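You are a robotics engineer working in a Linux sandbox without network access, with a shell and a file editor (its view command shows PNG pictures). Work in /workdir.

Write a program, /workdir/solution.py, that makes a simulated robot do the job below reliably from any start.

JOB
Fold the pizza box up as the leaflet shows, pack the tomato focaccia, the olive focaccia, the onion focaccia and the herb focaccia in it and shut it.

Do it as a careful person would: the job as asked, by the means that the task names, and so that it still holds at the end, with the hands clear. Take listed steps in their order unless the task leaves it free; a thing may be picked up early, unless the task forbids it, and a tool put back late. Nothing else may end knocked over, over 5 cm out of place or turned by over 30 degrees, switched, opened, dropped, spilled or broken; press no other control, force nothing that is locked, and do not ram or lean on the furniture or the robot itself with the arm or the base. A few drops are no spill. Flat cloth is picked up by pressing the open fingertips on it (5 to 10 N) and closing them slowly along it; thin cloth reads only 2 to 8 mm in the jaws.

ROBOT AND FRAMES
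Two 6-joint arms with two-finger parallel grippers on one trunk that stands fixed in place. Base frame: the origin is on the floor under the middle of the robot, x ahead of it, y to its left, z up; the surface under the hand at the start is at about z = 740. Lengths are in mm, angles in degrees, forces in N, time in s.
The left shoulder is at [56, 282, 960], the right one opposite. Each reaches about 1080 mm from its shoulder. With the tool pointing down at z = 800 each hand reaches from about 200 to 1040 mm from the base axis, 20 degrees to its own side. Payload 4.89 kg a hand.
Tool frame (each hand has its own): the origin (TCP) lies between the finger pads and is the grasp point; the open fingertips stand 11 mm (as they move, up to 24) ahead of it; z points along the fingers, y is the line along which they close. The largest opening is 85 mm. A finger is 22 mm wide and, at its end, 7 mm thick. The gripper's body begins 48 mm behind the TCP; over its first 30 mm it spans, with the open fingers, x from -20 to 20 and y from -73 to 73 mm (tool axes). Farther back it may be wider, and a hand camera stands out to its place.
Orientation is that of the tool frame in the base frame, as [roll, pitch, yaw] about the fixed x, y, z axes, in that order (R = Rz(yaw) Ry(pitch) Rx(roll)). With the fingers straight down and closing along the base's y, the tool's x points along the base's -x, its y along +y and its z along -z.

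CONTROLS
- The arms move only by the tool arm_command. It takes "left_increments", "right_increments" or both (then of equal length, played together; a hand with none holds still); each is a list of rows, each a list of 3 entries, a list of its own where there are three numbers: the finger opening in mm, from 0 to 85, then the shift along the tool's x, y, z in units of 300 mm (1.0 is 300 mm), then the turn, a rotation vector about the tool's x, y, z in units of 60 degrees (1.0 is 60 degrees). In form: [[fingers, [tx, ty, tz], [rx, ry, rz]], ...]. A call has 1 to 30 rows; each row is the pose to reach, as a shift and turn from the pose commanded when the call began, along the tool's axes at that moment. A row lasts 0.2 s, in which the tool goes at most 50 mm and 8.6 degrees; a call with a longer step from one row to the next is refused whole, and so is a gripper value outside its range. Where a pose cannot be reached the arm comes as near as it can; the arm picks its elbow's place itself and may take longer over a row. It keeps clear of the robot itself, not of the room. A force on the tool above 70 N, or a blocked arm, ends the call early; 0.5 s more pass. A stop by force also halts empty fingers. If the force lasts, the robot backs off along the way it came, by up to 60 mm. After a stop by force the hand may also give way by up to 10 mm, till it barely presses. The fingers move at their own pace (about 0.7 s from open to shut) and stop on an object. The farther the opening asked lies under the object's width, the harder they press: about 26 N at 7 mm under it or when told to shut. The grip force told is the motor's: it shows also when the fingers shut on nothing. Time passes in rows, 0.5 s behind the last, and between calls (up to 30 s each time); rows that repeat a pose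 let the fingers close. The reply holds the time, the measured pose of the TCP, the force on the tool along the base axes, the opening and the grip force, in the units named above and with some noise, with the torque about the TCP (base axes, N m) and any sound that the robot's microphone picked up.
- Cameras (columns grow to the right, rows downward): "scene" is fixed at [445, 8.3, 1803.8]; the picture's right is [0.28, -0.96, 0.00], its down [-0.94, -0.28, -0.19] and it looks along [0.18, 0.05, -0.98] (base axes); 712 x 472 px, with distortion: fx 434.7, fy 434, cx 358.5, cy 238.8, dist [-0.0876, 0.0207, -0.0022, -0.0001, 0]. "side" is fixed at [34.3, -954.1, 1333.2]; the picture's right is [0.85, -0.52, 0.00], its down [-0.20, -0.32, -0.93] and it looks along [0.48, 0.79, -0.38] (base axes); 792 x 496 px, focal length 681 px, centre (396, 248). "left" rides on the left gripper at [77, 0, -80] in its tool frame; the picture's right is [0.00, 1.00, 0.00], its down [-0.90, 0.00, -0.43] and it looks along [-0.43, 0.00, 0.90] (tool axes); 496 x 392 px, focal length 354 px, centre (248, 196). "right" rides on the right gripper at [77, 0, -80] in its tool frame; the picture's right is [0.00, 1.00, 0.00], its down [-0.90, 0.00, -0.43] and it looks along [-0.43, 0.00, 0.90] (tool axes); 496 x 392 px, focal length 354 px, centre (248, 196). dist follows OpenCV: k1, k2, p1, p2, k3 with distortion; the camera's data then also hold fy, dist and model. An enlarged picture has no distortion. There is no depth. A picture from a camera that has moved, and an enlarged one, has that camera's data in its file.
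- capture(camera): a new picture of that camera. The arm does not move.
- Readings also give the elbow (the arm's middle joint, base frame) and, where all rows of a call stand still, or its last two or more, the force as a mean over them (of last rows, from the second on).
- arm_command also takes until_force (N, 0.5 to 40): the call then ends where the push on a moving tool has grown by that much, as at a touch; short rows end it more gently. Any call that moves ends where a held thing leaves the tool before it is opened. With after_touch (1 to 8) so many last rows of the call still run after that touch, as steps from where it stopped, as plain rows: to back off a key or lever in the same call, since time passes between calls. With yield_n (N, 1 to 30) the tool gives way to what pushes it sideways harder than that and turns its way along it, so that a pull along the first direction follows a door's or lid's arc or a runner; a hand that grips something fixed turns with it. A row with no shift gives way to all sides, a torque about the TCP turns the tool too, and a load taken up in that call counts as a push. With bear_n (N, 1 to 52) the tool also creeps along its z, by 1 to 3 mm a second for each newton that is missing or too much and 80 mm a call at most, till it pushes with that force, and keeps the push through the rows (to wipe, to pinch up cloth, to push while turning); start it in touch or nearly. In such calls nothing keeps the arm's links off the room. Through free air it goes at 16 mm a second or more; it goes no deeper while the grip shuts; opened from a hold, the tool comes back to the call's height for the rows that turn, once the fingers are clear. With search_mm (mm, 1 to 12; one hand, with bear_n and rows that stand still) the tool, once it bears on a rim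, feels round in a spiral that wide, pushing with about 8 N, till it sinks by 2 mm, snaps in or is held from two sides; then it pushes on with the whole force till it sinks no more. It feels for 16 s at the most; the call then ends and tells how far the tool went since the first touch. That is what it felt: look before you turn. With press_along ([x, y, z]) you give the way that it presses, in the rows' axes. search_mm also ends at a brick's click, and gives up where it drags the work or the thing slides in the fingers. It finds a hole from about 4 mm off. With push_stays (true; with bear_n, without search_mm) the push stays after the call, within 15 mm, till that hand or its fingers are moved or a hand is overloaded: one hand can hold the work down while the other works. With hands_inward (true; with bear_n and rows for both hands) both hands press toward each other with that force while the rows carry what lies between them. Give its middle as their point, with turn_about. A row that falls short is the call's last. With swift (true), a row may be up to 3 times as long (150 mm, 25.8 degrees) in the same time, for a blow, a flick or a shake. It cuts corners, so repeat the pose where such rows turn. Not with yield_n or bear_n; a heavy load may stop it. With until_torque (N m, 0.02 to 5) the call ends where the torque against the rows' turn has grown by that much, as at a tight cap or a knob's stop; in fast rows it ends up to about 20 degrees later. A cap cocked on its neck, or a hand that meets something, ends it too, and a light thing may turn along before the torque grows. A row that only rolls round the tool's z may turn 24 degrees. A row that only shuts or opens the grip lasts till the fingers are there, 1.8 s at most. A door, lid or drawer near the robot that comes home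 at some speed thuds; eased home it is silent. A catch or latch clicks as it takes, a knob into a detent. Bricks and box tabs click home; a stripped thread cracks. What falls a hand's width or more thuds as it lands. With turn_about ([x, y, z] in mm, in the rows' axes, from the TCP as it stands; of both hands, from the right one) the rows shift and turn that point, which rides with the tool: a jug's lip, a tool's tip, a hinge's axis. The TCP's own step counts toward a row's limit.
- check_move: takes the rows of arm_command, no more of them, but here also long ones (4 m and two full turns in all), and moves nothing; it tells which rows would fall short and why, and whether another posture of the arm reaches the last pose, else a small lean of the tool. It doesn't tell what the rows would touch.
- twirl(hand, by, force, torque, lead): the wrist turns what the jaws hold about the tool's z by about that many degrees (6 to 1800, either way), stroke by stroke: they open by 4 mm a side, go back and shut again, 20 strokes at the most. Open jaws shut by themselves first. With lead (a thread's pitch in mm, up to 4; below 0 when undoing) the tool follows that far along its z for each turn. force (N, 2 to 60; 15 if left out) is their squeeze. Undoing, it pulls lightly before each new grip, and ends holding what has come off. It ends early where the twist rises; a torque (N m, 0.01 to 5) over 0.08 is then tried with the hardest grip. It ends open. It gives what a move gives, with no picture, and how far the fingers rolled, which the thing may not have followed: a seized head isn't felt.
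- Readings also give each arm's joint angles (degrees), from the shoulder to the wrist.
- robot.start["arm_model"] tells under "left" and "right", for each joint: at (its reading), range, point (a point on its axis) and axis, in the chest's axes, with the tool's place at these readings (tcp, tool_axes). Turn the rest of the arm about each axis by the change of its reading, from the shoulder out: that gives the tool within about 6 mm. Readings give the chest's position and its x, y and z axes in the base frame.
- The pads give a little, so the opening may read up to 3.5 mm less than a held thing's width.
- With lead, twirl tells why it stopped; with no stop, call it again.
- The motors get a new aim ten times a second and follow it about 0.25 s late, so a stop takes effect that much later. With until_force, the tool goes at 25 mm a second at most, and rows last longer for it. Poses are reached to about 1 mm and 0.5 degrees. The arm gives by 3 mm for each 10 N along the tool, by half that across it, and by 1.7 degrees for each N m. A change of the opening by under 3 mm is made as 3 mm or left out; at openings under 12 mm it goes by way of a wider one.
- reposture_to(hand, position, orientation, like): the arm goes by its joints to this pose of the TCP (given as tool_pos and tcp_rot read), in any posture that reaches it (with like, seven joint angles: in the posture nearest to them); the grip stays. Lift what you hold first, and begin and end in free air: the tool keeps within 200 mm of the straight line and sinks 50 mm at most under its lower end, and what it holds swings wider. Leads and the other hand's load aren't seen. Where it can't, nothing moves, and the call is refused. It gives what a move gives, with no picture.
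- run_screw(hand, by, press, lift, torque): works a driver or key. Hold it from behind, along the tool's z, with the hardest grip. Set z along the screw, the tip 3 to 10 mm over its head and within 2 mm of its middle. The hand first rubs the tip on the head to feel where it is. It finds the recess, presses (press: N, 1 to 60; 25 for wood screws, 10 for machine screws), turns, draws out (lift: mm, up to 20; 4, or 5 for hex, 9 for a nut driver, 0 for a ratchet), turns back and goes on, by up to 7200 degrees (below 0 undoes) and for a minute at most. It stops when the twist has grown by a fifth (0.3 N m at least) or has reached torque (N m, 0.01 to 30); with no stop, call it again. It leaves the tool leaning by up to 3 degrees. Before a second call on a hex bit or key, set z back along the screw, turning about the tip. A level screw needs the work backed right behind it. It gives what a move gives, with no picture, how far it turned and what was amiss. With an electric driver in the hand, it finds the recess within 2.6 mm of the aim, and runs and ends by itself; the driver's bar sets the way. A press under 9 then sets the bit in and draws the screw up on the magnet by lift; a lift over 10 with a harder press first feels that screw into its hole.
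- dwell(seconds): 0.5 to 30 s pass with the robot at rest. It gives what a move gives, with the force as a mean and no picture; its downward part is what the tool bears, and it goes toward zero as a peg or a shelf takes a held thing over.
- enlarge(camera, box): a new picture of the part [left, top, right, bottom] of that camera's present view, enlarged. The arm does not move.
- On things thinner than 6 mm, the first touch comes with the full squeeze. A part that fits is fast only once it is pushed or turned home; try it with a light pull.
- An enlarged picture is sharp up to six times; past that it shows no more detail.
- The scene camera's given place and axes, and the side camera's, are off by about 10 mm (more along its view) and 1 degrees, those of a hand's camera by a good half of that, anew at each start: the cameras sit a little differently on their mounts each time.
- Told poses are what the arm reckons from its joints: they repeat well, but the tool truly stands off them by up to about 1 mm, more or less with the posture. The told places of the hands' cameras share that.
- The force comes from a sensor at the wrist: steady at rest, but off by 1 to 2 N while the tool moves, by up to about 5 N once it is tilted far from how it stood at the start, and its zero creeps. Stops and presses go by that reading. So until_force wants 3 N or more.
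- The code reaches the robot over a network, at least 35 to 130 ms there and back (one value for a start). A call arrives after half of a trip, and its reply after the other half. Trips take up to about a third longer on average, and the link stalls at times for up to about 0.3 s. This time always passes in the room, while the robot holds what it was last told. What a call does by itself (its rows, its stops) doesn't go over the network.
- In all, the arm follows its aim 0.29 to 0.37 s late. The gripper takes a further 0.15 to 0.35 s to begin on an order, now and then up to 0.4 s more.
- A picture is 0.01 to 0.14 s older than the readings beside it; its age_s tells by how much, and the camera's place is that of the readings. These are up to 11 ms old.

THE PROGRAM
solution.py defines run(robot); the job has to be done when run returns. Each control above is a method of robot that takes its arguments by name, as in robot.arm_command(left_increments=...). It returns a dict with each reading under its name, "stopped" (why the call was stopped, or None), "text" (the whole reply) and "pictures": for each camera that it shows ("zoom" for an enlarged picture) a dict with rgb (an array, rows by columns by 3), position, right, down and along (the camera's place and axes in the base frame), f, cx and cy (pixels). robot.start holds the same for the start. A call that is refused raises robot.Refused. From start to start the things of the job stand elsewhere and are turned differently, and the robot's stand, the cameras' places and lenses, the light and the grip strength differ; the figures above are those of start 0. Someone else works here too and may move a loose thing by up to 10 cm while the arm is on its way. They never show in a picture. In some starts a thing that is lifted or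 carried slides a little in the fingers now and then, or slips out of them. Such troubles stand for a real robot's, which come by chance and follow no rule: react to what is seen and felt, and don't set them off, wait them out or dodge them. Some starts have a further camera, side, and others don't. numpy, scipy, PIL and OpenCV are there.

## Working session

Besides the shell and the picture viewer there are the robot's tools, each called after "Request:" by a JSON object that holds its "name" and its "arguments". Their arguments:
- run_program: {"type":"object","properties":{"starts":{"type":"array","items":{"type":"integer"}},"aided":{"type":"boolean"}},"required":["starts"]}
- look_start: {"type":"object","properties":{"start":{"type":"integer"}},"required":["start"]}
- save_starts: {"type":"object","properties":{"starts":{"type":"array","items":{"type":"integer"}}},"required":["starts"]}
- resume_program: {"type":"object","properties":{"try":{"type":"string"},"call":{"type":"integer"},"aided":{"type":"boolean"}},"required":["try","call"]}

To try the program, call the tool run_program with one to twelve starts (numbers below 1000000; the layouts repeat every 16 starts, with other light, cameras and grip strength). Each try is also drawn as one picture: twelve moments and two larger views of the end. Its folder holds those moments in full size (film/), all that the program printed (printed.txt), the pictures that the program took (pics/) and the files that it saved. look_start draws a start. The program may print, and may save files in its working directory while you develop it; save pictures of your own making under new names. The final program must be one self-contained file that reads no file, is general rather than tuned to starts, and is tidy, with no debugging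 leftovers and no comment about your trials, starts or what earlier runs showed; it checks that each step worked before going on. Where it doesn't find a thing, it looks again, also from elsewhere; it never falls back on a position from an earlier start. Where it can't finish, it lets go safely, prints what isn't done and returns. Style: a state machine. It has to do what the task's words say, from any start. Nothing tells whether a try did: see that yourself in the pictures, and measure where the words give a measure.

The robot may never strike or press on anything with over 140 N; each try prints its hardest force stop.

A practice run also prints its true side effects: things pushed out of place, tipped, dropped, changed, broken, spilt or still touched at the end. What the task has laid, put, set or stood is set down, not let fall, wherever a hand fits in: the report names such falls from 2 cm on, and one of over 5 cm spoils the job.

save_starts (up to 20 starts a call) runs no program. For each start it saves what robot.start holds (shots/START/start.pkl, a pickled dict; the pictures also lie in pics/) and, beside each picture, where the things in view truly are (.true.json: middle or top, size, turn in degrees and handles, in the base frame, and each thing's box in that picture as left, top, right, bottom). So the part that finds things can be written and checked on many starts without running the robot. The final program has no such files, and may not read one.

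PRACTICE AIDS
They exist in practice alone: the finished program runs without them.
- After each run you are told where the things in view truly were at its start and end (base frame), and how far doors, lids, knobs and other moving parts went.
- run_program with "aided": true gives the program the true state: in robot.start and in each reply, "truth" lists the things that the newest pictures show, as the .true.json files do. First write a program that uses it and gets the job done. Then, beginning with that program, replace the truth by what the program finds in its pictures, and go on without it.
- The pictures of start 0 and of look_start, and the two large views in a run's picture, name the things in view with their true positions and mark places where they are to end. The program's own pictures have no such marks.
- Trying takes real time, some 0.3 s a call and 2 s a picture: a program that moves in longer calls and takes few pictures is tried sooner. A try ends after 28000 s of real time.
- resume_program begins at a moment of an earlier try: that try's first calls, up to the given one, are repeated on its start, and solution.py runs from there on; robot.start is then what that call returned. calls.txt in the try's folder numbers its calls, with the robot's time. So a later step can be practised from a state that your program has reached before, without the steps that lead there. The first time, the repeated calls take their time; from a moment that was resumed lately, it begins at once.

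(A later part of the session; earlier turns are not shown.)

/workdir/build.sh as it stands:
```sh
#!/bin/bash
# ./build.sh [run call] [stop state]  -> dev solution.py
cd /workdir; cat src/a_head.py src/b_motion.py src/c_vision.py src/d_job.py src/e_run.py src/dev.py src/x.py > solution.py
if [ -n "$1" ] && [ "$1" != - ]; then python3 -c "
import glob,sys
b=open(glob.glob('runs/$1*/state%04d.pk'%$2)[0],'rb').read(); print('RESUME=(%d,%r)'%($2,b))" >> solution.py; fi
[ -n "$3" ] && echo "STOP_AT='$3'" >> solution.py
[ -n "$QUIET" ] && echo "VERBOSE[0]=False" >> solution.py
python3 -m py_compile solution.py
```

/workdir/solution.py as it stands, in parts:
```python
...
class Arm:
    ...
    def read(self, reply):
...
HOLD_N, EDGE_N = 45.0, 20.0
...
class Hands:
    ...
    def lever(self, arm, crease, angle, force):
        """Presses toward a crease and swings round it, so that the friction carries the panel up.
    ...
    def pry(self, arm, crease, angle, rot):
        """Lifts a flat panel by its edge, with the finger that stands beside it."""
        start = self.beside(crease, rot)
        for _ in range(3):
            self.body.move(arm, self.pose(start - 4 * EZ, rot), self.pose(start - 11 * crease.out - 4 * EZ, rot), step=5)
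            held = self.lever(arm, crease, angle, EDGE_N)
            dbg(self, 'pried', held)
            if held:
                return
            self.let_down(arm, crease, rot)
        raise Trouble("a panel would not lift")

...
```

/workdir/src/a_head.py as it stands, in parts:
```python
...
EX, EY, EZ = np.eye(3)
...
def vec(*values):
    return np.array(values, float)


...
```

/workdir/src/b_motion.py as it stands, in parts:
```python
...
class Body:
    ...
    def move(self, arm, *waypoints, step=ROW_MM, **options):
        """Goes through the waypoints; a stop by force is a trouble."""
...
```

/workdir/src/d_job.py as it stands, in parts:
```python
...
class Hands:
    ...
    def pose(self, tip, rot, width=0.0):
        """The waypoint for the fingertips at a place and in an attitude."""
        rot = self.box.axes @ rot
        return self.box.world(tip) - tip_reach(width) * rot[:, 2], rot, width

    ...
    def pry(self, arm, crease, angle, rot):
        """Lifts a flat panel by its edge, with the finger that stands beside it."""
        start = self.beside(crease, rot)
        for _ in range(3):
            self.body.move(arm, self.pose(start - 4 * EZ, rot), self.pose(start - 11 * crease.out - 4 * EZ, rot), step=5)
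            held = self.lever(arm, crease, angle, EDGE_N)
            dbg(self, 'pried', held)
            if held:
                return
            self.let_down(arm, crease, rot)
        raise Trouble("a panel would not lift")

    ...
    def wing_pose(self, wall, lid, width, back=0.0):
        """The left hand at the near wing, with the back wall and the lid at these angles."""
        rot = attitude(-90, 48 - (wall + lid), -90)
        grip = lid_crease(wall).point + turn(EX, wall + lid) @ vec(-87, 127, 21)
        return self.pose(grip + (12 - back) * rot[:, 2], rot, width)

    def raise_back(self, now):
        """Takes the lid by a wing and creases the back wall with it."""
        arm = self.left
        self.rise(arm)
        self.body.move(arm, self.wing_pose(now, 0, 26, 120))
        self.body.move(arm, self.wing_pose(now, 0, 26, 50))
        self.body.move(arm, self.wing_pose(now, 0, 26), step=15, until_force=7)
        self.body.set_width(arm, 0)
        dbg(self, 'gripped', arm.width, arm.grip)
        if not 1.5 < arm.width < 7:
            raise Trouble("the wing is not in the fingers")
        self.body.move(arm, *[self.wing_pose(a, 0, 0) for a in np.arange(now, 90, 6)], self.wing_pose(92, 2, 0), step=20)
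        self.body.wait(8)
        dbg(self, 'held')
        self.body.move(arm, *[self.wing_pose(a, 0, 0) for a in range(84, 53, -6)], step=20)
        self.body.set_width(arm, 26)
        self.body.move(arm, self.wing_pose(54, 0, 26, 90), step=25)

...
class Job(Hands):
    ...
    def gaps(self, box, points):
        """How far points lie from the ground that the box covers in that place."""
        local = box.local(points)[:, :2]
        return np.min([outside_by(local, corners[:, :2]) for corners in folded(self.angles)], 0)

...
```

```bash
cd /workdir && sed -n 400,800p src/d_job.py; cat src/dev.py src/x.py
```

```text
        for arm in places:
            pictures = []
            for place, spin in places[arm]:
                self.body.move(arm, (stand.world(place), attitude(spin), 85.0))
                pictures.append(self.body.look(arm.side))
            self.whites[arm.side] = stone_colour(pictures)
            views[arm.side] = [View(picture, None, self.whites[arm.side]) for picture in pictures]
            if arm is self.right:
                self.park(arm)
        start = search_box(views[LEFT][0], self.box, {}, 60, 5)[0]
        mounts, box, share = fit_mounts(views, start)
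        dbg_cal(self, views, mounts, box, share)
        if share < 0.6:
            return self.survey
        view = self.scene()
        error = box.origin - fit_box([view], search_box(view, box, {}, 60, 5)[0], {}, reaches=(4, 2))[0].origin
        self.mounts, self.box = mounts, box
        self.scene_error, self.edge = self.scene_error + error, self.edge + error[0]
        return self.place_blank

    def work_place(self, room):
        """The best place for the box: near the table's edge, with that room at its front."""
        least = min(15.0, self.gaps(self.box, self.things).min(initial=1e3) - 2)
        for y in np.arange(WORK_Y, WORK_Y + 300, 5):
            goal = Frame((self.edge + 110, y, TABLE), 0)
            shares = np.linspace(0.125, 1, 8)
            way = [Frame(self.box.origin + f * (goal.origin - self.box.origin), self.box.yaw) for f in shares]
            way += [Frame(goal.origin, (1 - f) * self.box.yaw) for f in shares]
            x, ahead = np.abs(goal.local(self.things)[:, :2]).T
            if not np.any((x < 70) & (ahead < room)) and all(np.all(self.gaps(box, self.things) > least) for box in way):
                return goal
        raise Trouble("there is no room for the box")

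    def was_moved(self):
        """Whether the scene camera shows the box elsewhere than it was last seen."""
        found, score, score_here = search_box(self.scene(), self.box, self.angles, 120, 20)
        dbg(self, 'moved?', score, score_here, found.origin - self.box.origin)
        if score > score_here + 0.12 and norm(found.origin - self.box.origin) > 15:
            self.box = found
            return True
        return False

    def drag(self, shift, y):
        """Drags the box by two fingertips pressed on it at that Y."""
        arm = self.left
        self.stand_back(self.right)
        self.approach(arm, vec(0, y, CARD + 9), attitude(0, 15, 0), 85.0)
        if self.was_moved():
            return
        if not self.body.press(arm, 12, -EZ):
            raise Trouble("the dragging hand found nothing to press on")
        self.body.bear(arm, 12, -EZ, arm.rows([(arm.aim_pos + shift * (1 + 3 / norm(shift)), arm.aim_rot, 85.0)], 10))
        self.box = Frame(self.box.origin + shift, self.box.yaw)

    def swivel(self):
        """Turns the blank square about a light pin, by pushing on the edge of a wing."""
        arm, pivot, side = self.left, vec(0, -10, 0), NEAR if self.box.yaw > 0 else FAR
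        self.pin(self.right, pivot[:2], attitude(0, 35, 90), 7)
        edge = vec((127 + TIP_HALF[0]) * side, 250, 0)
        self.approach(arm, edge + vec(12 * side, 0, 9), attitude(), height=75)
        way, centre = [self.pose(edge + 12 * side * EX, attitude())], self.box.world(pivot)
        for yaw in np.linspace(self.box.yaw, 0, 5):
            self.box = Frame(centre - turn(EZ, yaw) @ pivot, yaw)
            way.append(self.pose(edge, attitude()))
        self.body.move(arm, *way, self.pose(edge + vec(10 * side, 0, 10), attitude()), step=6)

    def misplaced(self, room):
        """The shift that takes the box to its work place, unless it is about there."""
        self.look_round()
        shift = self.work_place(room).origin - self.box.origin
        dbg(self, 'goal', self.box.origin + shift, shift, self.box.yaw)
        return None if -14 < shift[0] < 7 and -20 < shift[1] < 10 else shift

    def place_blank(self):
        self.see(self.left, 93)
        shift = self.misplaced(265)
        if shift is not None:
            self.drag(shift, 40)
        elif abs(self.box.yaw) > 3:
            self.swivel()
        else:
            return self.fold_sides
        return self.place_blank

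    # ------------------------------------------------------------------------ folding

    def folded_so_far(self, step, then):
        self.folds_done = STEPS.index(step) + 1
        return then

    def fold_sides(self):
        self.hold_and_see(self.right, (0, -10), attitude(0, 35, 90), 93, SIDES)
        for name in SIDES:
            if self.angles[name] < 60:
                crease = Crease((91.5 * name[1], -10, 1.5), name[1] * EX, 48.5)
                self.raise_panel(self.left, crease, self.angles[name], 141, 35)
                self.angles[name] = 80
                return self.fold_sides
        return self.folded_so_far("the sides", self.fold_back_ears)

    def fold_back_ears(self):
        self.hold_and_see(self.right, (0, -10), attitude(0, 35, 90), 93, SIDES + BACK_EARS)
        for name in BACK_EARS:
            if self.angles[name] < 70:
                self.fold_ear(self.left, name[1], 1, 152)
                self.angles[name] = 87
                return self.fold_back_ears
        return self.folded_so_far("the back ears", self.fold_front_ears)

    def fold_front_ears(self):
        self.hold_and_see(self.left, (0, 30), attitude(0, 35, -90), -93, SIDES + FRONT_EARS)
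        for name in FRONT_EARS:
            if self.angles[name] < 70:
                self.fold_ear(self.right, name[1], -1, 146)
                self.angles[name] = 85
                return self.fold_front_ears
        return self.folded_so_far("the front ears", self.fold_front)

    def fold_front(self):
        self.hold_and_see(self.left, (0, 30), attitude(0, 35, -90), -138, FRONT)
        if self.angles["front wall"] > 80:
            return self.check_front
        if self.angles["front wall"] + self.angles["wall top"] < 30:
            self.lift_front()
            self.angles.update({"front wall": 23, "wall top": 29})
            return self.fold_front
        self.body.clicks = 0
        self.roll_front()
        self.latch_front()
        return self.check_front

    def check_front(self):
        """The wall has to stand by itself, and both its tabs must have clicked."""
        self.angles.update({name: 90 for name in FRONT + ["inner wall"] + SIDES + FRONT_EARS})
        self.hold_and_see(self.left, (0, 30), attitude(0, 35, -90), -93, ["front wall"])
        if self.angles["front wall"] < 80:
            self.angles.update({name: 83 for name in SIDES + FRONT_EARS} | {"wall top": 35, "inner wall": 30})
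            return self.fold_front
        self.angles["front wall"] = 90
        if self.body.clicks < 2 and self.visits["check_front"] < 4:
            self.approach(self.right, vec(-35, -86, 20), attitude(0, 28, 0), 45)
            self.latch_front()
            return self.check_front
        return self.folded_so_far("the front wall", self.shift_box)

    def shift_box(self):
        self.stand_back(self.right)
        self.see(self.left, 93)
        shift = self.misplaced(135)
        if shift is None:
            return self.fold_lid_edges
        self.drag(shift, 220)
        return self.shift_box

    def fold_lid_edges(self):
        self.hold_and_see(self.right, (0, 205), attitude(-8, 40, 82), 330, WINGS + ["flap"])
        for name in WINGS:
            if self.angles[name] < 84:
                crease = Crease((87 * name[1], 212, 1.5), name[1] * EX, 40)
                self.raise_panel(self.left, crease, self.angles[name], 156, 55)
                self.angles[name] = 92
                return self.fold_lid_edges
        if self.angles["flap"] < 48:
            self.raise_panel(self.left, Crease((0, 327.5, 1.5), EY, 40), self.angles["flap"], 98)
            self.angles["flap"] = 62
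            return self.fold_lid_edges
        return self.folded_so_far("the lid's wings and flap", self.fold_back)

    def fold_back(self):
        self.hold_and_see(self.right, (45, 36), attitude(0, 35, 90), 340, ["back wall"], 260)
        if self.angles["back wall"] > 24:
            return self.folded_so_far("the back wall", self.check_packing)
        self.raise_back(self.angles["back wall"])
        self.angles["back wall"] = 35
        return self.fold_back

    # ------------------------------------------------------------------------ packing

    def grasp_attitude(self, piece):
        """The most upright attitude, with the jaws across the piece, in which the right hand
        reaches both the piece and its slot."""
        def reaches(place, rot):
            return all(self.right.slack(place + z * EZ - TIP * rot[:, 2], rot) > 2 for z in (0, 80))

        slot, out = self.box.world(vec(*SLOTS[self.wanted()], 0)), heading(piece.origin - self.right.points[0])
        leans = [along for along in range(-25, 26, 5) if reaches(slot, self.box.axes @ attitude(0, along, 0))]
        yaws = [yaw for yaw in out + wrap(piece.yaw - out, 180) + vec(0, 180, -180) if abs(yaw - out) < 125]
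        options = grid(yaws, leans, np.arange(-20, 21, 5))
        for yaw, along, across in sorted(options, key=lambda option: np.abs(option - out * EX) @ vec(1 / 30, 1, 3)):
            rot = turn(EZ, yaw) @ attitude(0, np.hypot(along, across), heading((along, across)))
            if reaches(piece.origin, rot):
                return rot, yaw, along
        raise Trouble("a piece or its place lies out of reach")

    def in_slot(self, kind, piece):
        """Whether a piece lies within its own quarter of the box, clear of where the lid's edges come down."""
        corners = self.box.local(piece.world(grid([-33, 33], [-23, 23], [0])))[:, :2]
        outward = (corners - vec(0, 5)) * np.sign(SLOTS[kind])
        return piece.exact and bool(np.all((outward > vec(-1, 2)) & (outward < 79.5)))

    def unmoved(self, kind, seen):
        """Whether a piece is seen where it was last measured."""
        known, piece = self.pieces.get(kind), seen.get(kind)
        return bool(known and piece and known.exact and norm(piece.origin - known.origin) < (4 if piece.exact else 20))

    def note_pieces(self, seen):
        """Notes where the pieces lie that are not packed yet, and which of them now are."""
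        for kind, piece in seen.items():
            if kind not in self.packed and (piece.exact or not self.unmoved(kind, seen)):
                self.pieces[kind] = piece
                if self.in_slot(kind, piece):
                    self.packed.add(kind)

    def hover(self, piece, height=100):
        """Looks at a piece from above. Tells the pieces in view."""
        arm, rot = self.right, self.grasp_attitude(piece)[0]
        self.rise(arm, 100)
        heights = sorted({100, height}, reverse=True)
        self.body.move(arm, *[(piece.origin + z * EZ - tip_reach(GAPE) * rot[:, 2], rot, GAPE) for z in heights])
        view = self.view(arm)
        seen = lying_pieces(view, self.box)
        dbg_pieces(self, view, seen)
        self.note_pieces(seen)
        return seen

    def wanted(self):
        return next((kind for kind in KINDS if kind not in self.packed), None)

    def check_packing(self):
        """Measures the box, and sees what lies in it."""
        view = self.see(self.right, -93)
        seen = lying_pieces(view, self.box)
        dbg_pieces(self, view, seen)
        self.packed = {kind for kind in self.packed if self.unmoved(kind, seen)}
        self.note_pieces(seen)
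        return self.put_piece if self.carried else self.find_piece if self.wanted() else self.shut

    def places_to_look(self, kind):
        """Where a piece was last, then wherever the scene camera shows bread, and last the box."""
        if kind in self.pieces:
            yield self.pieces.pop(kind)
        self.park(self.right)
        view = self.scene()
        blobs = [blob for blob in blobs_on_table(view, view.bread, TABLE + BOARD + CRUST, self.edge) if len(blob) > 40]
        for blob in sorted(blobs, key=lambda blob: blob[:, 0].mean()):
            if self.gaps(self.box, blob).mean() > 0:
                yield Frame((*blob.mean(0)[:2], TABLE + BOARD), 0)
        yield self.box

    def find_piece(self):
        kind = self.wanted()
        for place in self.places_to_look(kind):
            if kind in self.hover(place):
                return self.pick_piece if kind not in self.packed else self.find_piece if self.wanted() else self.shut
        raise Trouble(f"the {kind} focaccia is not to be seen")

    def pick_piece(self):
        arm, kind = self.right, self.wanted()
        before = self.pieces[kind]
        if kind not in self.hover(before, 55) or kind in self.packed:
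            return self.check_packing
        piece = self.pieces[kind]
        if norm(piece.origin - before.origin) > 12 or abs(wrap(piece.yaw - before.yaw, 180)) > 12:
            return self.pick_piece
        rot, yaw, along = self.grasp_attitude(piece)
        low = piece.origin + (5.5 + 31 * abs(rot[2, 1]) + 11 * abs(rot[2, 0])) * EZ - tip_reach(GAPE) * rot[:, 2]
        self.body.move(arm, (low + 35 * EZ, rot, GAPE))
        self.body.move(arm, (low, rot, GAPE), step=10, until_force=4)
        width = GRIP
        for _ in range(4):
            stopped = self.body.play({arm: [row for more in (6.4, 3.2, 0) for row in arm.stay(3, width + more)]})
            dbg(self, 'gripped', arm.width, arm.grip)
            if not stopped:
                if self.squeeze() > 0.7:
                    self.carried = Grasp(kind, (piece.origin - low) @ turn(EZ, yaw), along, (low, rot, width))
                    return self.put_piece
                width -= 0.8
            self.body.set_width(arm, 56)
            self.body.wait(4)
        raise Trouble(f"the fingers do not feel the {kind} focaccia")

    def squeeze(self):
        """The right hand's grip force, as a mean that shows even a light hold."""
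        forces = []
        for _ in range(6):
            self.body.wait(0.5)
            forces.append(self.right.grip)
        dbg(self, 'feel', np.mean(forces))
        return np.mean(forces)

    def carry(self, pos, rot, step, **options):
        """Moves the held piece. Tells whether it stayed in the fingers."""
        arm = self.right
        for _ in range(3):
            stopped = self.body.play({arm: arm.rows([(pos, rot, arm.aim_width)], step)}, **options) or ""
            if "left the tool" in stopped and self.squeeze() < EMPTY_N:
                return False
            if not stopped or norm(pos - arm.pos) < 16:
                return True
            if "left the tool" not in stopped:
                break
        raise Trouble(f"the hand with the focaccia was stopped: {stopped}")

    def held_place(self):
        """Where the carried piece is, as it may have slid along the fingers; None if they are empty."""
        arm, view = self.right, self.view(self.right)
        expected = arm.pos + self.box.axes @ self.carried.offset
        slide = slide_in_fingers(view, Frame(expected, self.box.yaw))
        dbg_held(self, view, expected, slide)
        if slide is not None:
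            return expected + slide * self.box.axes[:, 0]
        return None if self.squeeze() < EMPTY_N else expected

    def put_piece(self):
        arm, kind = self.right, self.carried.kind
        slot = vec(*SLOTS[kind], CARD)
        over, rot, _ = self.pose(vec(*slot[:2], OVER), attitude(0, self.carried.lean, 0), arm.aim_width)
        held = self.carry(arm.aim_pos + (OVER - self.tip(arm)[2]) * EZ, arm.aim_rot, 15) and self.carry(over, rot, 30)
        place = self.held_place() if held else None
        if place is not None:
            off = self.box.axes @ ((slot - self.box.local(place)) * vec(1, 0, 1))
            goal = arm.aim_pos + off
            if self.carry(goal - off[2] * EZ, rot, 10):
                self.carry(goal, rot, 10, until_force=4)
        dbg(self, 'set', place is not None, held, arm.width, arm.grip)
        self.body.set_width(arm, 56)
        self.carried = None
        self.pieces[kind] = Piece((*arm.tip[:2], TABLE + CARD), self.box.yaw)
        self.rise(arm, 100)
        return self.check_packing

    # ------------------------------------------------------------------------ shutting

    def shut(self):
        self.pin(self.right, (0, -88), attitude(0, 40, 90), 20, WALL + 4)
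        self.lower_lid(self.angles["back wall"])
        return self.tuck

    def tuck(self):
        """Lets go of the lid only after a look whether its flap has gone inside."""
        self.tuck_flap()
        self.angles.update({name: 90 for name in COVER + WINGS + ["flap"]})
        self.travel(self.right, vec(0, -60, 166), attitude(90), 85.0)
        flap = guess_angles(self.view(self.right), self.box, self.angles, ["flap"])["flap"]
        dbg(self, 'flap', flap)
        if flap < 50 and self.visits["tuck"] < 3:
            return self.tuck
        self.leave_lid()
        return self.check_lid

    def check_lid(self):
        """Looks across the box, once the lid has had the time to spring back."""
        for arm in (self.left, self.right):
            self.stand_back(arm)
        self.body.wait(15)
        self.see(self.right, -100, COVER, 166, -140, attitude(25, 15, 25))
        self.is_shut = self.angles["back wall"] > 80 and self.angles["back wall"] + self.angles["lid"] > 176
        dbg(self, 'end', self.is_shut, shot=True)
        return self.shut if self.angles["lid"] < 30 else None

    # ------------------------------------------------------------------------ troubles

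    def back_off(self):
        """Frees the working hands; one that pins the card keeps it down meanwhile."""
        for arm in (self.left, self.right):
            if not arm.holding:
                if arm.grip > 5 and arm.width > 1.5 and not (self.carried and arm is self.right):
                    self.body.set_width(arm, min(85.0, arm.width + 25))
                if self.box is not None:
                    self.rise(arm)

    def recover(self, state):
        """The state that looks again after a trouble in this one."""
        self.back_off()
        if state in (self.find_piece, self.pick_piece, self.put_piece):
            return self.check_packing
        return {self.calibrate: self.survey, self.shut: self.check_lid, self.tuck: self.check_lid}.get(state, state)

    def let_go(self):
        """Sets a carried piece back where it lay, and takes the hands clear."""
        self.back_off()
        if self.carried:
            low, rot, width = self.carried.waypoint
            self.body.move(self.right, (low + 110 * EZ, rot, width))
            self.body.play({self.right: self.right.rows([(low, rot, width)], 10)}, until_force=4)
            self.body.set_width(self.right, GAPE)
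        self.park_both()

    def undone(self):
        return ([f"folding {step}" for step in STEPS[self.folds_done:]]
                + [f"packing the {kind} focaccia" for kind in KINDS if kind not in self.packed]
                + ["shutting the lid"] * (not self.is_shut))
from PIL import Image
import pickle,traceback,time
np.set_printoptions(precision=1,suppress=True,linewidth=200)
LOG=open('log.txt','w')
def log(*a): print(*a,file=LOG,flush=True)
TRUTH={}
SHOT=[0]; PK=[0]
VERBOSE=[True]
class Spy:
    def __init__(s,r): s.r=r; s.start=r.start; s.n=0; s.Refused=r.Refused; s.t=0; s.aided='truth' in r.start; s.take(r.start)
    def take(s,r):
        for t in r.get('truth',[]) or []: TRUTH[t['name']]=t
        s.t=r.get('t',s.t)
        if r.get('heard'): log('   HEARD',r['heard'])
        for l in r.get('text','').split('\n'):
            if 'short' in l: log('   TEXT',l[:160])
        if r.get('stopped'): log('   STOP',r['stopped'][:110])
    def __getattr__(s,n):
        f=getattr(s.r,n)
        def g(*a,**k):
            r=f(*a,**k); s.n+=1; s.take(r); return r
        return g
ABBR={'left side':'nS','right side':'fS','left back ear':'nB','right back ear':'fB','left front ear':'nF','right front ear':'fF','front wall':'FW','wall top':'WT','inner wall':'IW','left lid wing':'nW','right lid wing':'fW','lid flap':'FL','back wall':'BW','lid':'LID'}
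MINE={('side',-1):'nS',('side',1):'fS',('back ear',-1):'nB',('back ear',1):'fB',('front ear',-1):'nF',('front ear',1):'fF','front wall':'FW','wall top':'WT','inner wall':'IW',('wing',-1):'nW',('wing',1):'fW','flap':'FL','back wall':'BW','lid':'LID'}
SEEN={}
def true_box():
    b=TRUTH['pizza box']; c=np.array(b['centre'])
    return Frame((c[0],c[1],740),b['yaw'])
def true_angles(): return {ABBR[k[10:]]:t['now'] for k,t in TRUTH.items() if 'now' in t}
def changes():
    ch={k:v for k,v in true_angles().items() if abs(v-SEEN.get(k,0))>1.5}; SEEN.update(ch)
    return ' '.join(f'{k}={v:.0f}' for k,v in ch.items())
CAMS={}
FOCUS=[vec(0,-60,40),110]
def zoom_on(job,cam,centre,half):
    if cam not in CAMS: CAMS[cam]=job.body.look(cam)
    p=CAMS[cam]
    d=centre-np.array(p['position']); z=d@p['along']
    u=p['cx']+p['f']*(d@p['right'])/z; v=p['cy']+p['f']*(d@p['down'])/z; r=half*p['f']/z
    H,W=p['rgb'].shape[:2]
    return job.body.look(cam,[max(0,u-r*1.5),max(0,v-r),min(W,u+r*1.5),min(H,v+r)])
def dbg(job,*a,shot=False):
    R=job.body.robot; n=R.n
    if shot and VERBOSE[0]:
        p=zoom_on(job,'side',job.box.world(FOCUS[0]),FOCUS[1]); Image.fromarray(p['rgb']).save(f'shot{SHOT[0]:02d}.png'); SHOT[0]+=1
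    if R.aided and VERBOSE[0]: job.body.look('side')
    hs=[]
    for arm in(job.left,job.right):
        if not arm.holding and job.tip(arm)[2]<125: hs+=[arm.side[0].upper(),job.tip(arm),'F',arm.force@job.box.axes]
    log(f' #{n}',*[round(x,1) if isinstance(x,float) else x for x in a],'|',changes(),'|',*hs)
def dump(tag,**k):
    pickle.dump(dict(truth=dict(TRUTH),**k),open(f'{PK[0]:02d}_{tag}.pkl','wb')); PK[0]+=1; return PK[0]-1
def side_of(job,view): return min((job.left,job.right),key=lambda a:norm(a.pos-view.picture['position'])).side
def dbg_see(job,view,box,angles,loose,count,share):
    R=job.body.robot; n=R.n
    k=dump('see',pic=view.picture,mount=view.mount,white=job.whites.get(side_of(job,view)),box=(job.box.origin,job.box.yaw),angles=job.angles,loose=loose)
    e=[]
    if R.aided:
        tb=true_box(); e=['err',(box.origin-tb.origin)[:2],round(box.yaw-tb.yaw,1)]
    T=true_angles()
    log(f' #{n} see{k}',count,round(share,2),'moved',job.box.local(box.origin)[:2],round(box.yaw-job.box.yaw,1),*e,*[f'{MINE[x]}={angles[x]:.0f}'+(f'({T.get(MINE[x],0):.0f})' if R.aided else '') for x in loose],'|',changes())
def dbg_cal(job,views,mounts,box,share):
    dump('cal',pics={s:[v.picture for v in views[s]] for s in views},box=(job.box.origin,job.box.yaw))
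    log(' cal',mounts,box.origin,round(box.yaw,1),round(share,2),*([TRUTH['pizza box']['centre'],TRUTH['pizza box']['yaw']] if job.body.robot.aided else []))
def dbg_pieces(job,view,seen):
    k=dump('pcs',pic=view.picture,mount=view.mount,white=job.whites.get(side_of(job,view)),box=(job.box.origin,job.box.yaw),angles=job.angles); o=[]
    for n,p in seen.items():
        t=TRUTH.get(f'{n} focaccia')
        o+=[n+'~'*(not p.exact),p.origin,round(p.yaw)]+(['err',p.origin+[0,0,10.5]-t['centre'],round(wrap(p.yaw-t['yaw'],180)),'tilt',t['tilt'],';'] if t else [])
    log(f' #{job.body.robot.n} pcs{k}',*o)
def dbg_held(job,view,expected,slide):
    k=dump('held',pic=view.picture,mount=view.mount,white=job.whites.get('right'),box=(job.box.origin,job.box.yaw),angles=job.angles,expected=expected)
    t=TRUTH.get(f'{job.wanted()} focaccia')
    log(f' #{job.body.robot.n} held{k}',job.wanted(),'slide',None if slide is None else round(slide,1),*(['true',job.box.axes.T@(np.array(t['centre'])-[0,0,10.5]-expected),'tilt',t['tilt']] if t and job.body.robot.aided else []))
def dbg_end(job):
    for tip,rot in((vec(0,-93,166),attitude(90)),(vec(-230,0,60),attitude(0,35,0)),(vec(0,-230,60),attitude(90,35,90))):
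        job.travel(job.right,tip,rot,85.0); job.body.move(job.right,job.pose(tip,rot,85.0)); v=job.view(job.right)
        dump('end',pic=v.picture,mount=v.mount,white=job.whites.get('right'),box=(job.box.origin,job.box.yaw),angles=job.angles)
    dbg(job,'end',shot=True); job.rise(job.right,200)
def snapshot(job,state):
    d={k:v for k,v in job.__dict__.items() if k not in('body','left','right') and not callable(v)}
    def pack(v):
        if isinstance(v,Piece): return ('P',v.origin,v.yaw,v.exact)
        if isinstance(v,Frame): return ('F',v.origin,v.yaw)
        if isinstance(v,dict): return {k:pack(x) for k,x in v.items()}
        if isinstance(v,Grasp): return ('G',*v)
        if isinstance(v,tuple): return tuple(map(pack,v))
        return v
    n=job.body.robot.n+OFFSET[0]
    pickle.dump((state.__name__,pack(d),job.body.clicks,[(a.aim_width,a.holding) for a in(job.left,job.right)]),open(f'state{n:04d}.pk','wb'))
    log(f'== {state.__name__} @{n} t={job.body.robot.t:.0f}')
OFFSET=[0]
def restore(job,blob):
    name,d,job.body.clicks,arms=pickle.loads(blob)
    def un(v):
        if isinstance(v,tuple) and len(v)==3 and isinstance(v[0],str) and v[0]=='F': return Frame(v[1],v[2])
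        if isinstance(v,tuple) and len(v)==4 and isinstance(v[0],str) and v[0]=='P': return Piece(*v[1:])
        if isinstance(v,tuple) and len(v)==5 and isinstance(v[0],str) and v[0]=='G': return Grasp(*v[1:])
        if isinstance(v,dict): return {k:un(x) for k,x in v.items()}
        if isinstance(v,tuple): return tuple(map(un,v))
        return v
    job.__dict__.update(un(d)); job.visits=Counter(job.visits); job.packed=set(job.packed)
    for a,(w,h) in zip((job.left,job.right),arms): a.aim_width,a.holding=w,h
    return getattr(job,name)
RESUME=None; STOP_AT=None
class Stop(Exception): pass
def dbg_state(job,state):
    snapshot(job,state)
    if state.__name__==STOP_AT: raise Stop()
def dbg_trouble(job,t):
    tb=traceback.extract_tb(t.__traceback__)
    log(' TROUBLE',str(t)[:120],[f'{f.name}:{f.lineno}' for f in tb[1:]]); dbg(job,'trouble',shot=True)
    if HALT[0]: raise Stop()
HALT=[False]
final_run=run; RealJob=Job
def PATCH(job): pass
def Job(robot):
    job=RealJob(robot)
    if RESUME: OFFSET[0]=RESUME[0]; job.survey=restore(job,RESUME[1]); PATCH(job)
    return job
def run(robot):
    try: final_run(Spy(robot))
    except Stop: log('stopped')
    except Exception: log(traceback.format_exc()[-900:])
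```

```bash
cd /workdir && cat > mkfinal.py <<'EOF'
"""Builds the final solution.py from src/, without the dbg lines."""
import ast, re, sys
parts = [open(f'src/{n}.py').read().strip('\n') for n in ('a_head', 'b_motion', 'c_vision', 'd_job', 'e_run')]
text = '\n\n\n'.join(parts) + '\n'
text = '\n'.join(l for l in text.split('\n') if not re.match(r'\s*dbg\w*\(', l))
old = """            held = self.lever(arm, crease, angle, EDGE_N)
            if held:
"""
assert old in text
text = text.replace(old, "            if self.lever(arm, crease, angle, EDGE_N):\n")
assert 'dbg' not in text
tree = ast.parse(text)
# unused names
defs = {n.name for n in ast.walk(tree) if isinstance(n, (ast.FunctionDef, ast.ClassDef))}
used = {n.id for n in ast.walk(tree) if isinstance(n, ast.Name) and isinstance(n.ctx, ast.Load)} | {n.attr for n in ast.walk(tree) if isinstance(n, ast.Attribute) and isinstance(n.ctx, ast.Load)}
print('unused defs', defs - used - {'run', '__init__'})
print('unused attrs', {n.attr for n in ast.walk(tree) if isinstance(n, ast.Attribute) and isinstance(n.ctx, ast.Store)} - used)
print('unused names', {n.id for n in ast.walk(tree) if isinstance(n, ast.Name) and isinstance(n.ctx, ast.Store)} - used - {'_'})
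for f in ast.walk(tree):
    if isinstance(f, ast.FunctionDef):
        st = {n.id for n in ast.walk(f) if isinstance(n, ast.Name) and isinstance(n.ctx, ast.Store)} | {a.arg for a in f.args.args}
        ld = {n.id for n in ast.walk(f) if isinstance(n, ast.Name) and isinstance(n.ctx, ast.Load)}
        if st - ld - {'_', 'self'}: print('unused in', f.name, st - ld - {'_', 'self'})
print('longest line', max(map(len, text.split('\n'))), 'lines', text.count('\n'))
open(sys.argv[1] if len(sys.argv) > 1 else 'solution.py', 'w').write(text)
EOF
python3 mkfinal.py tmp/final.py; awk 'length>120{print FILENAME": "FNR": "length}' tmp/final.py; QUIET=1 ./build.sh; tail -3 solution.py; cat tmp/lg.sh; ls runs | tail -8
```

```text
unused defs set()
unused attrs set()
unused names set()
longest line 125 lines 1453
tmp/final.py: 783: 121
tmp/final.py: 897: 121
tmp/final.py: 942: 125
tmp/final.py: 1082: 121
    except Stop: log('stopped')
    except Exception: log(traceback.format_exc()[-900:])
VERBOSE[0]=False
#!/bin/bash
D=${1:-$(/workdir/tmp/last.sh)}; sed -E 's/array//g; s/np.float64//g; s/[][(),]/ /g; s/ +/ /g' $D/log.txt
055_start30
055_start31
056_start31
057_start31
058_start31
059_start31
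060_start31
061_start31
```

```bash
cd /workdir && python3 - <<'EOF'
p='src/d_job.py'; s=open(p).read()
def rep(a,b):
    global s
    assert s.count(a)==1,(a,s.count(a)); s=s.replace(a,b)
rep("""            self.body.move(arm, self.pose(start - 4 * EZ, rot), self.pose(start - 11 * crease.out - 4 * EZ, rot), step=5)
""","""            self.body.move(arm, *[self.pose(start - push * crease.out - 4 * EZ, rot) for push in (0, 11)], step=5)
""")
rep("""        self.body.move(arm, *[self.wing_pose(a, 0, 0) for a in np.arange(now, 90, 6)], self.wing_pose(92, 2, 0), step=20)
""","""        arc = [self.wing_pose(a, 0, 0) for a in np.arange(now, 90, 6)]
        self.body.move(arm, *arc, self.wing_pose(92, 2, 0), step=20)
""")
rep("""        arm = self.left
        self.body.move(arm, *[(arm.aim_pos + shift, arm.aim_rot, 85) for shift in (vec(0, 4, 10), vec(0, 20, 120))], step=10)
""","""        arm, shifts = self.left, (vec(0, 4, 10), vec(0, 20, 120))
        self.body.move(arm, *[(arm.aim_pos + shift, arm.aim_rot, 85) for shift in shifts], step=10)
""")
rep("""            if not np.any((x < 70) & (ahead < room)) and all(np.all(self.gaps(box, self.things) > least) for box in way):
""","""            blocked = np.any((x < 70) & (ahead < room))
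            if not blocked and all(np.all(self.gaps(box, self.things) > least) for box in way):
""")
open(p,'w').write(s)
EOF
python3 mkfinal.py tmp/final.py; QUIET=1 ./build.sh
```

```text
unused defs set()
unused attrs set()
unused names set()
longest line 120 lines 1455
```

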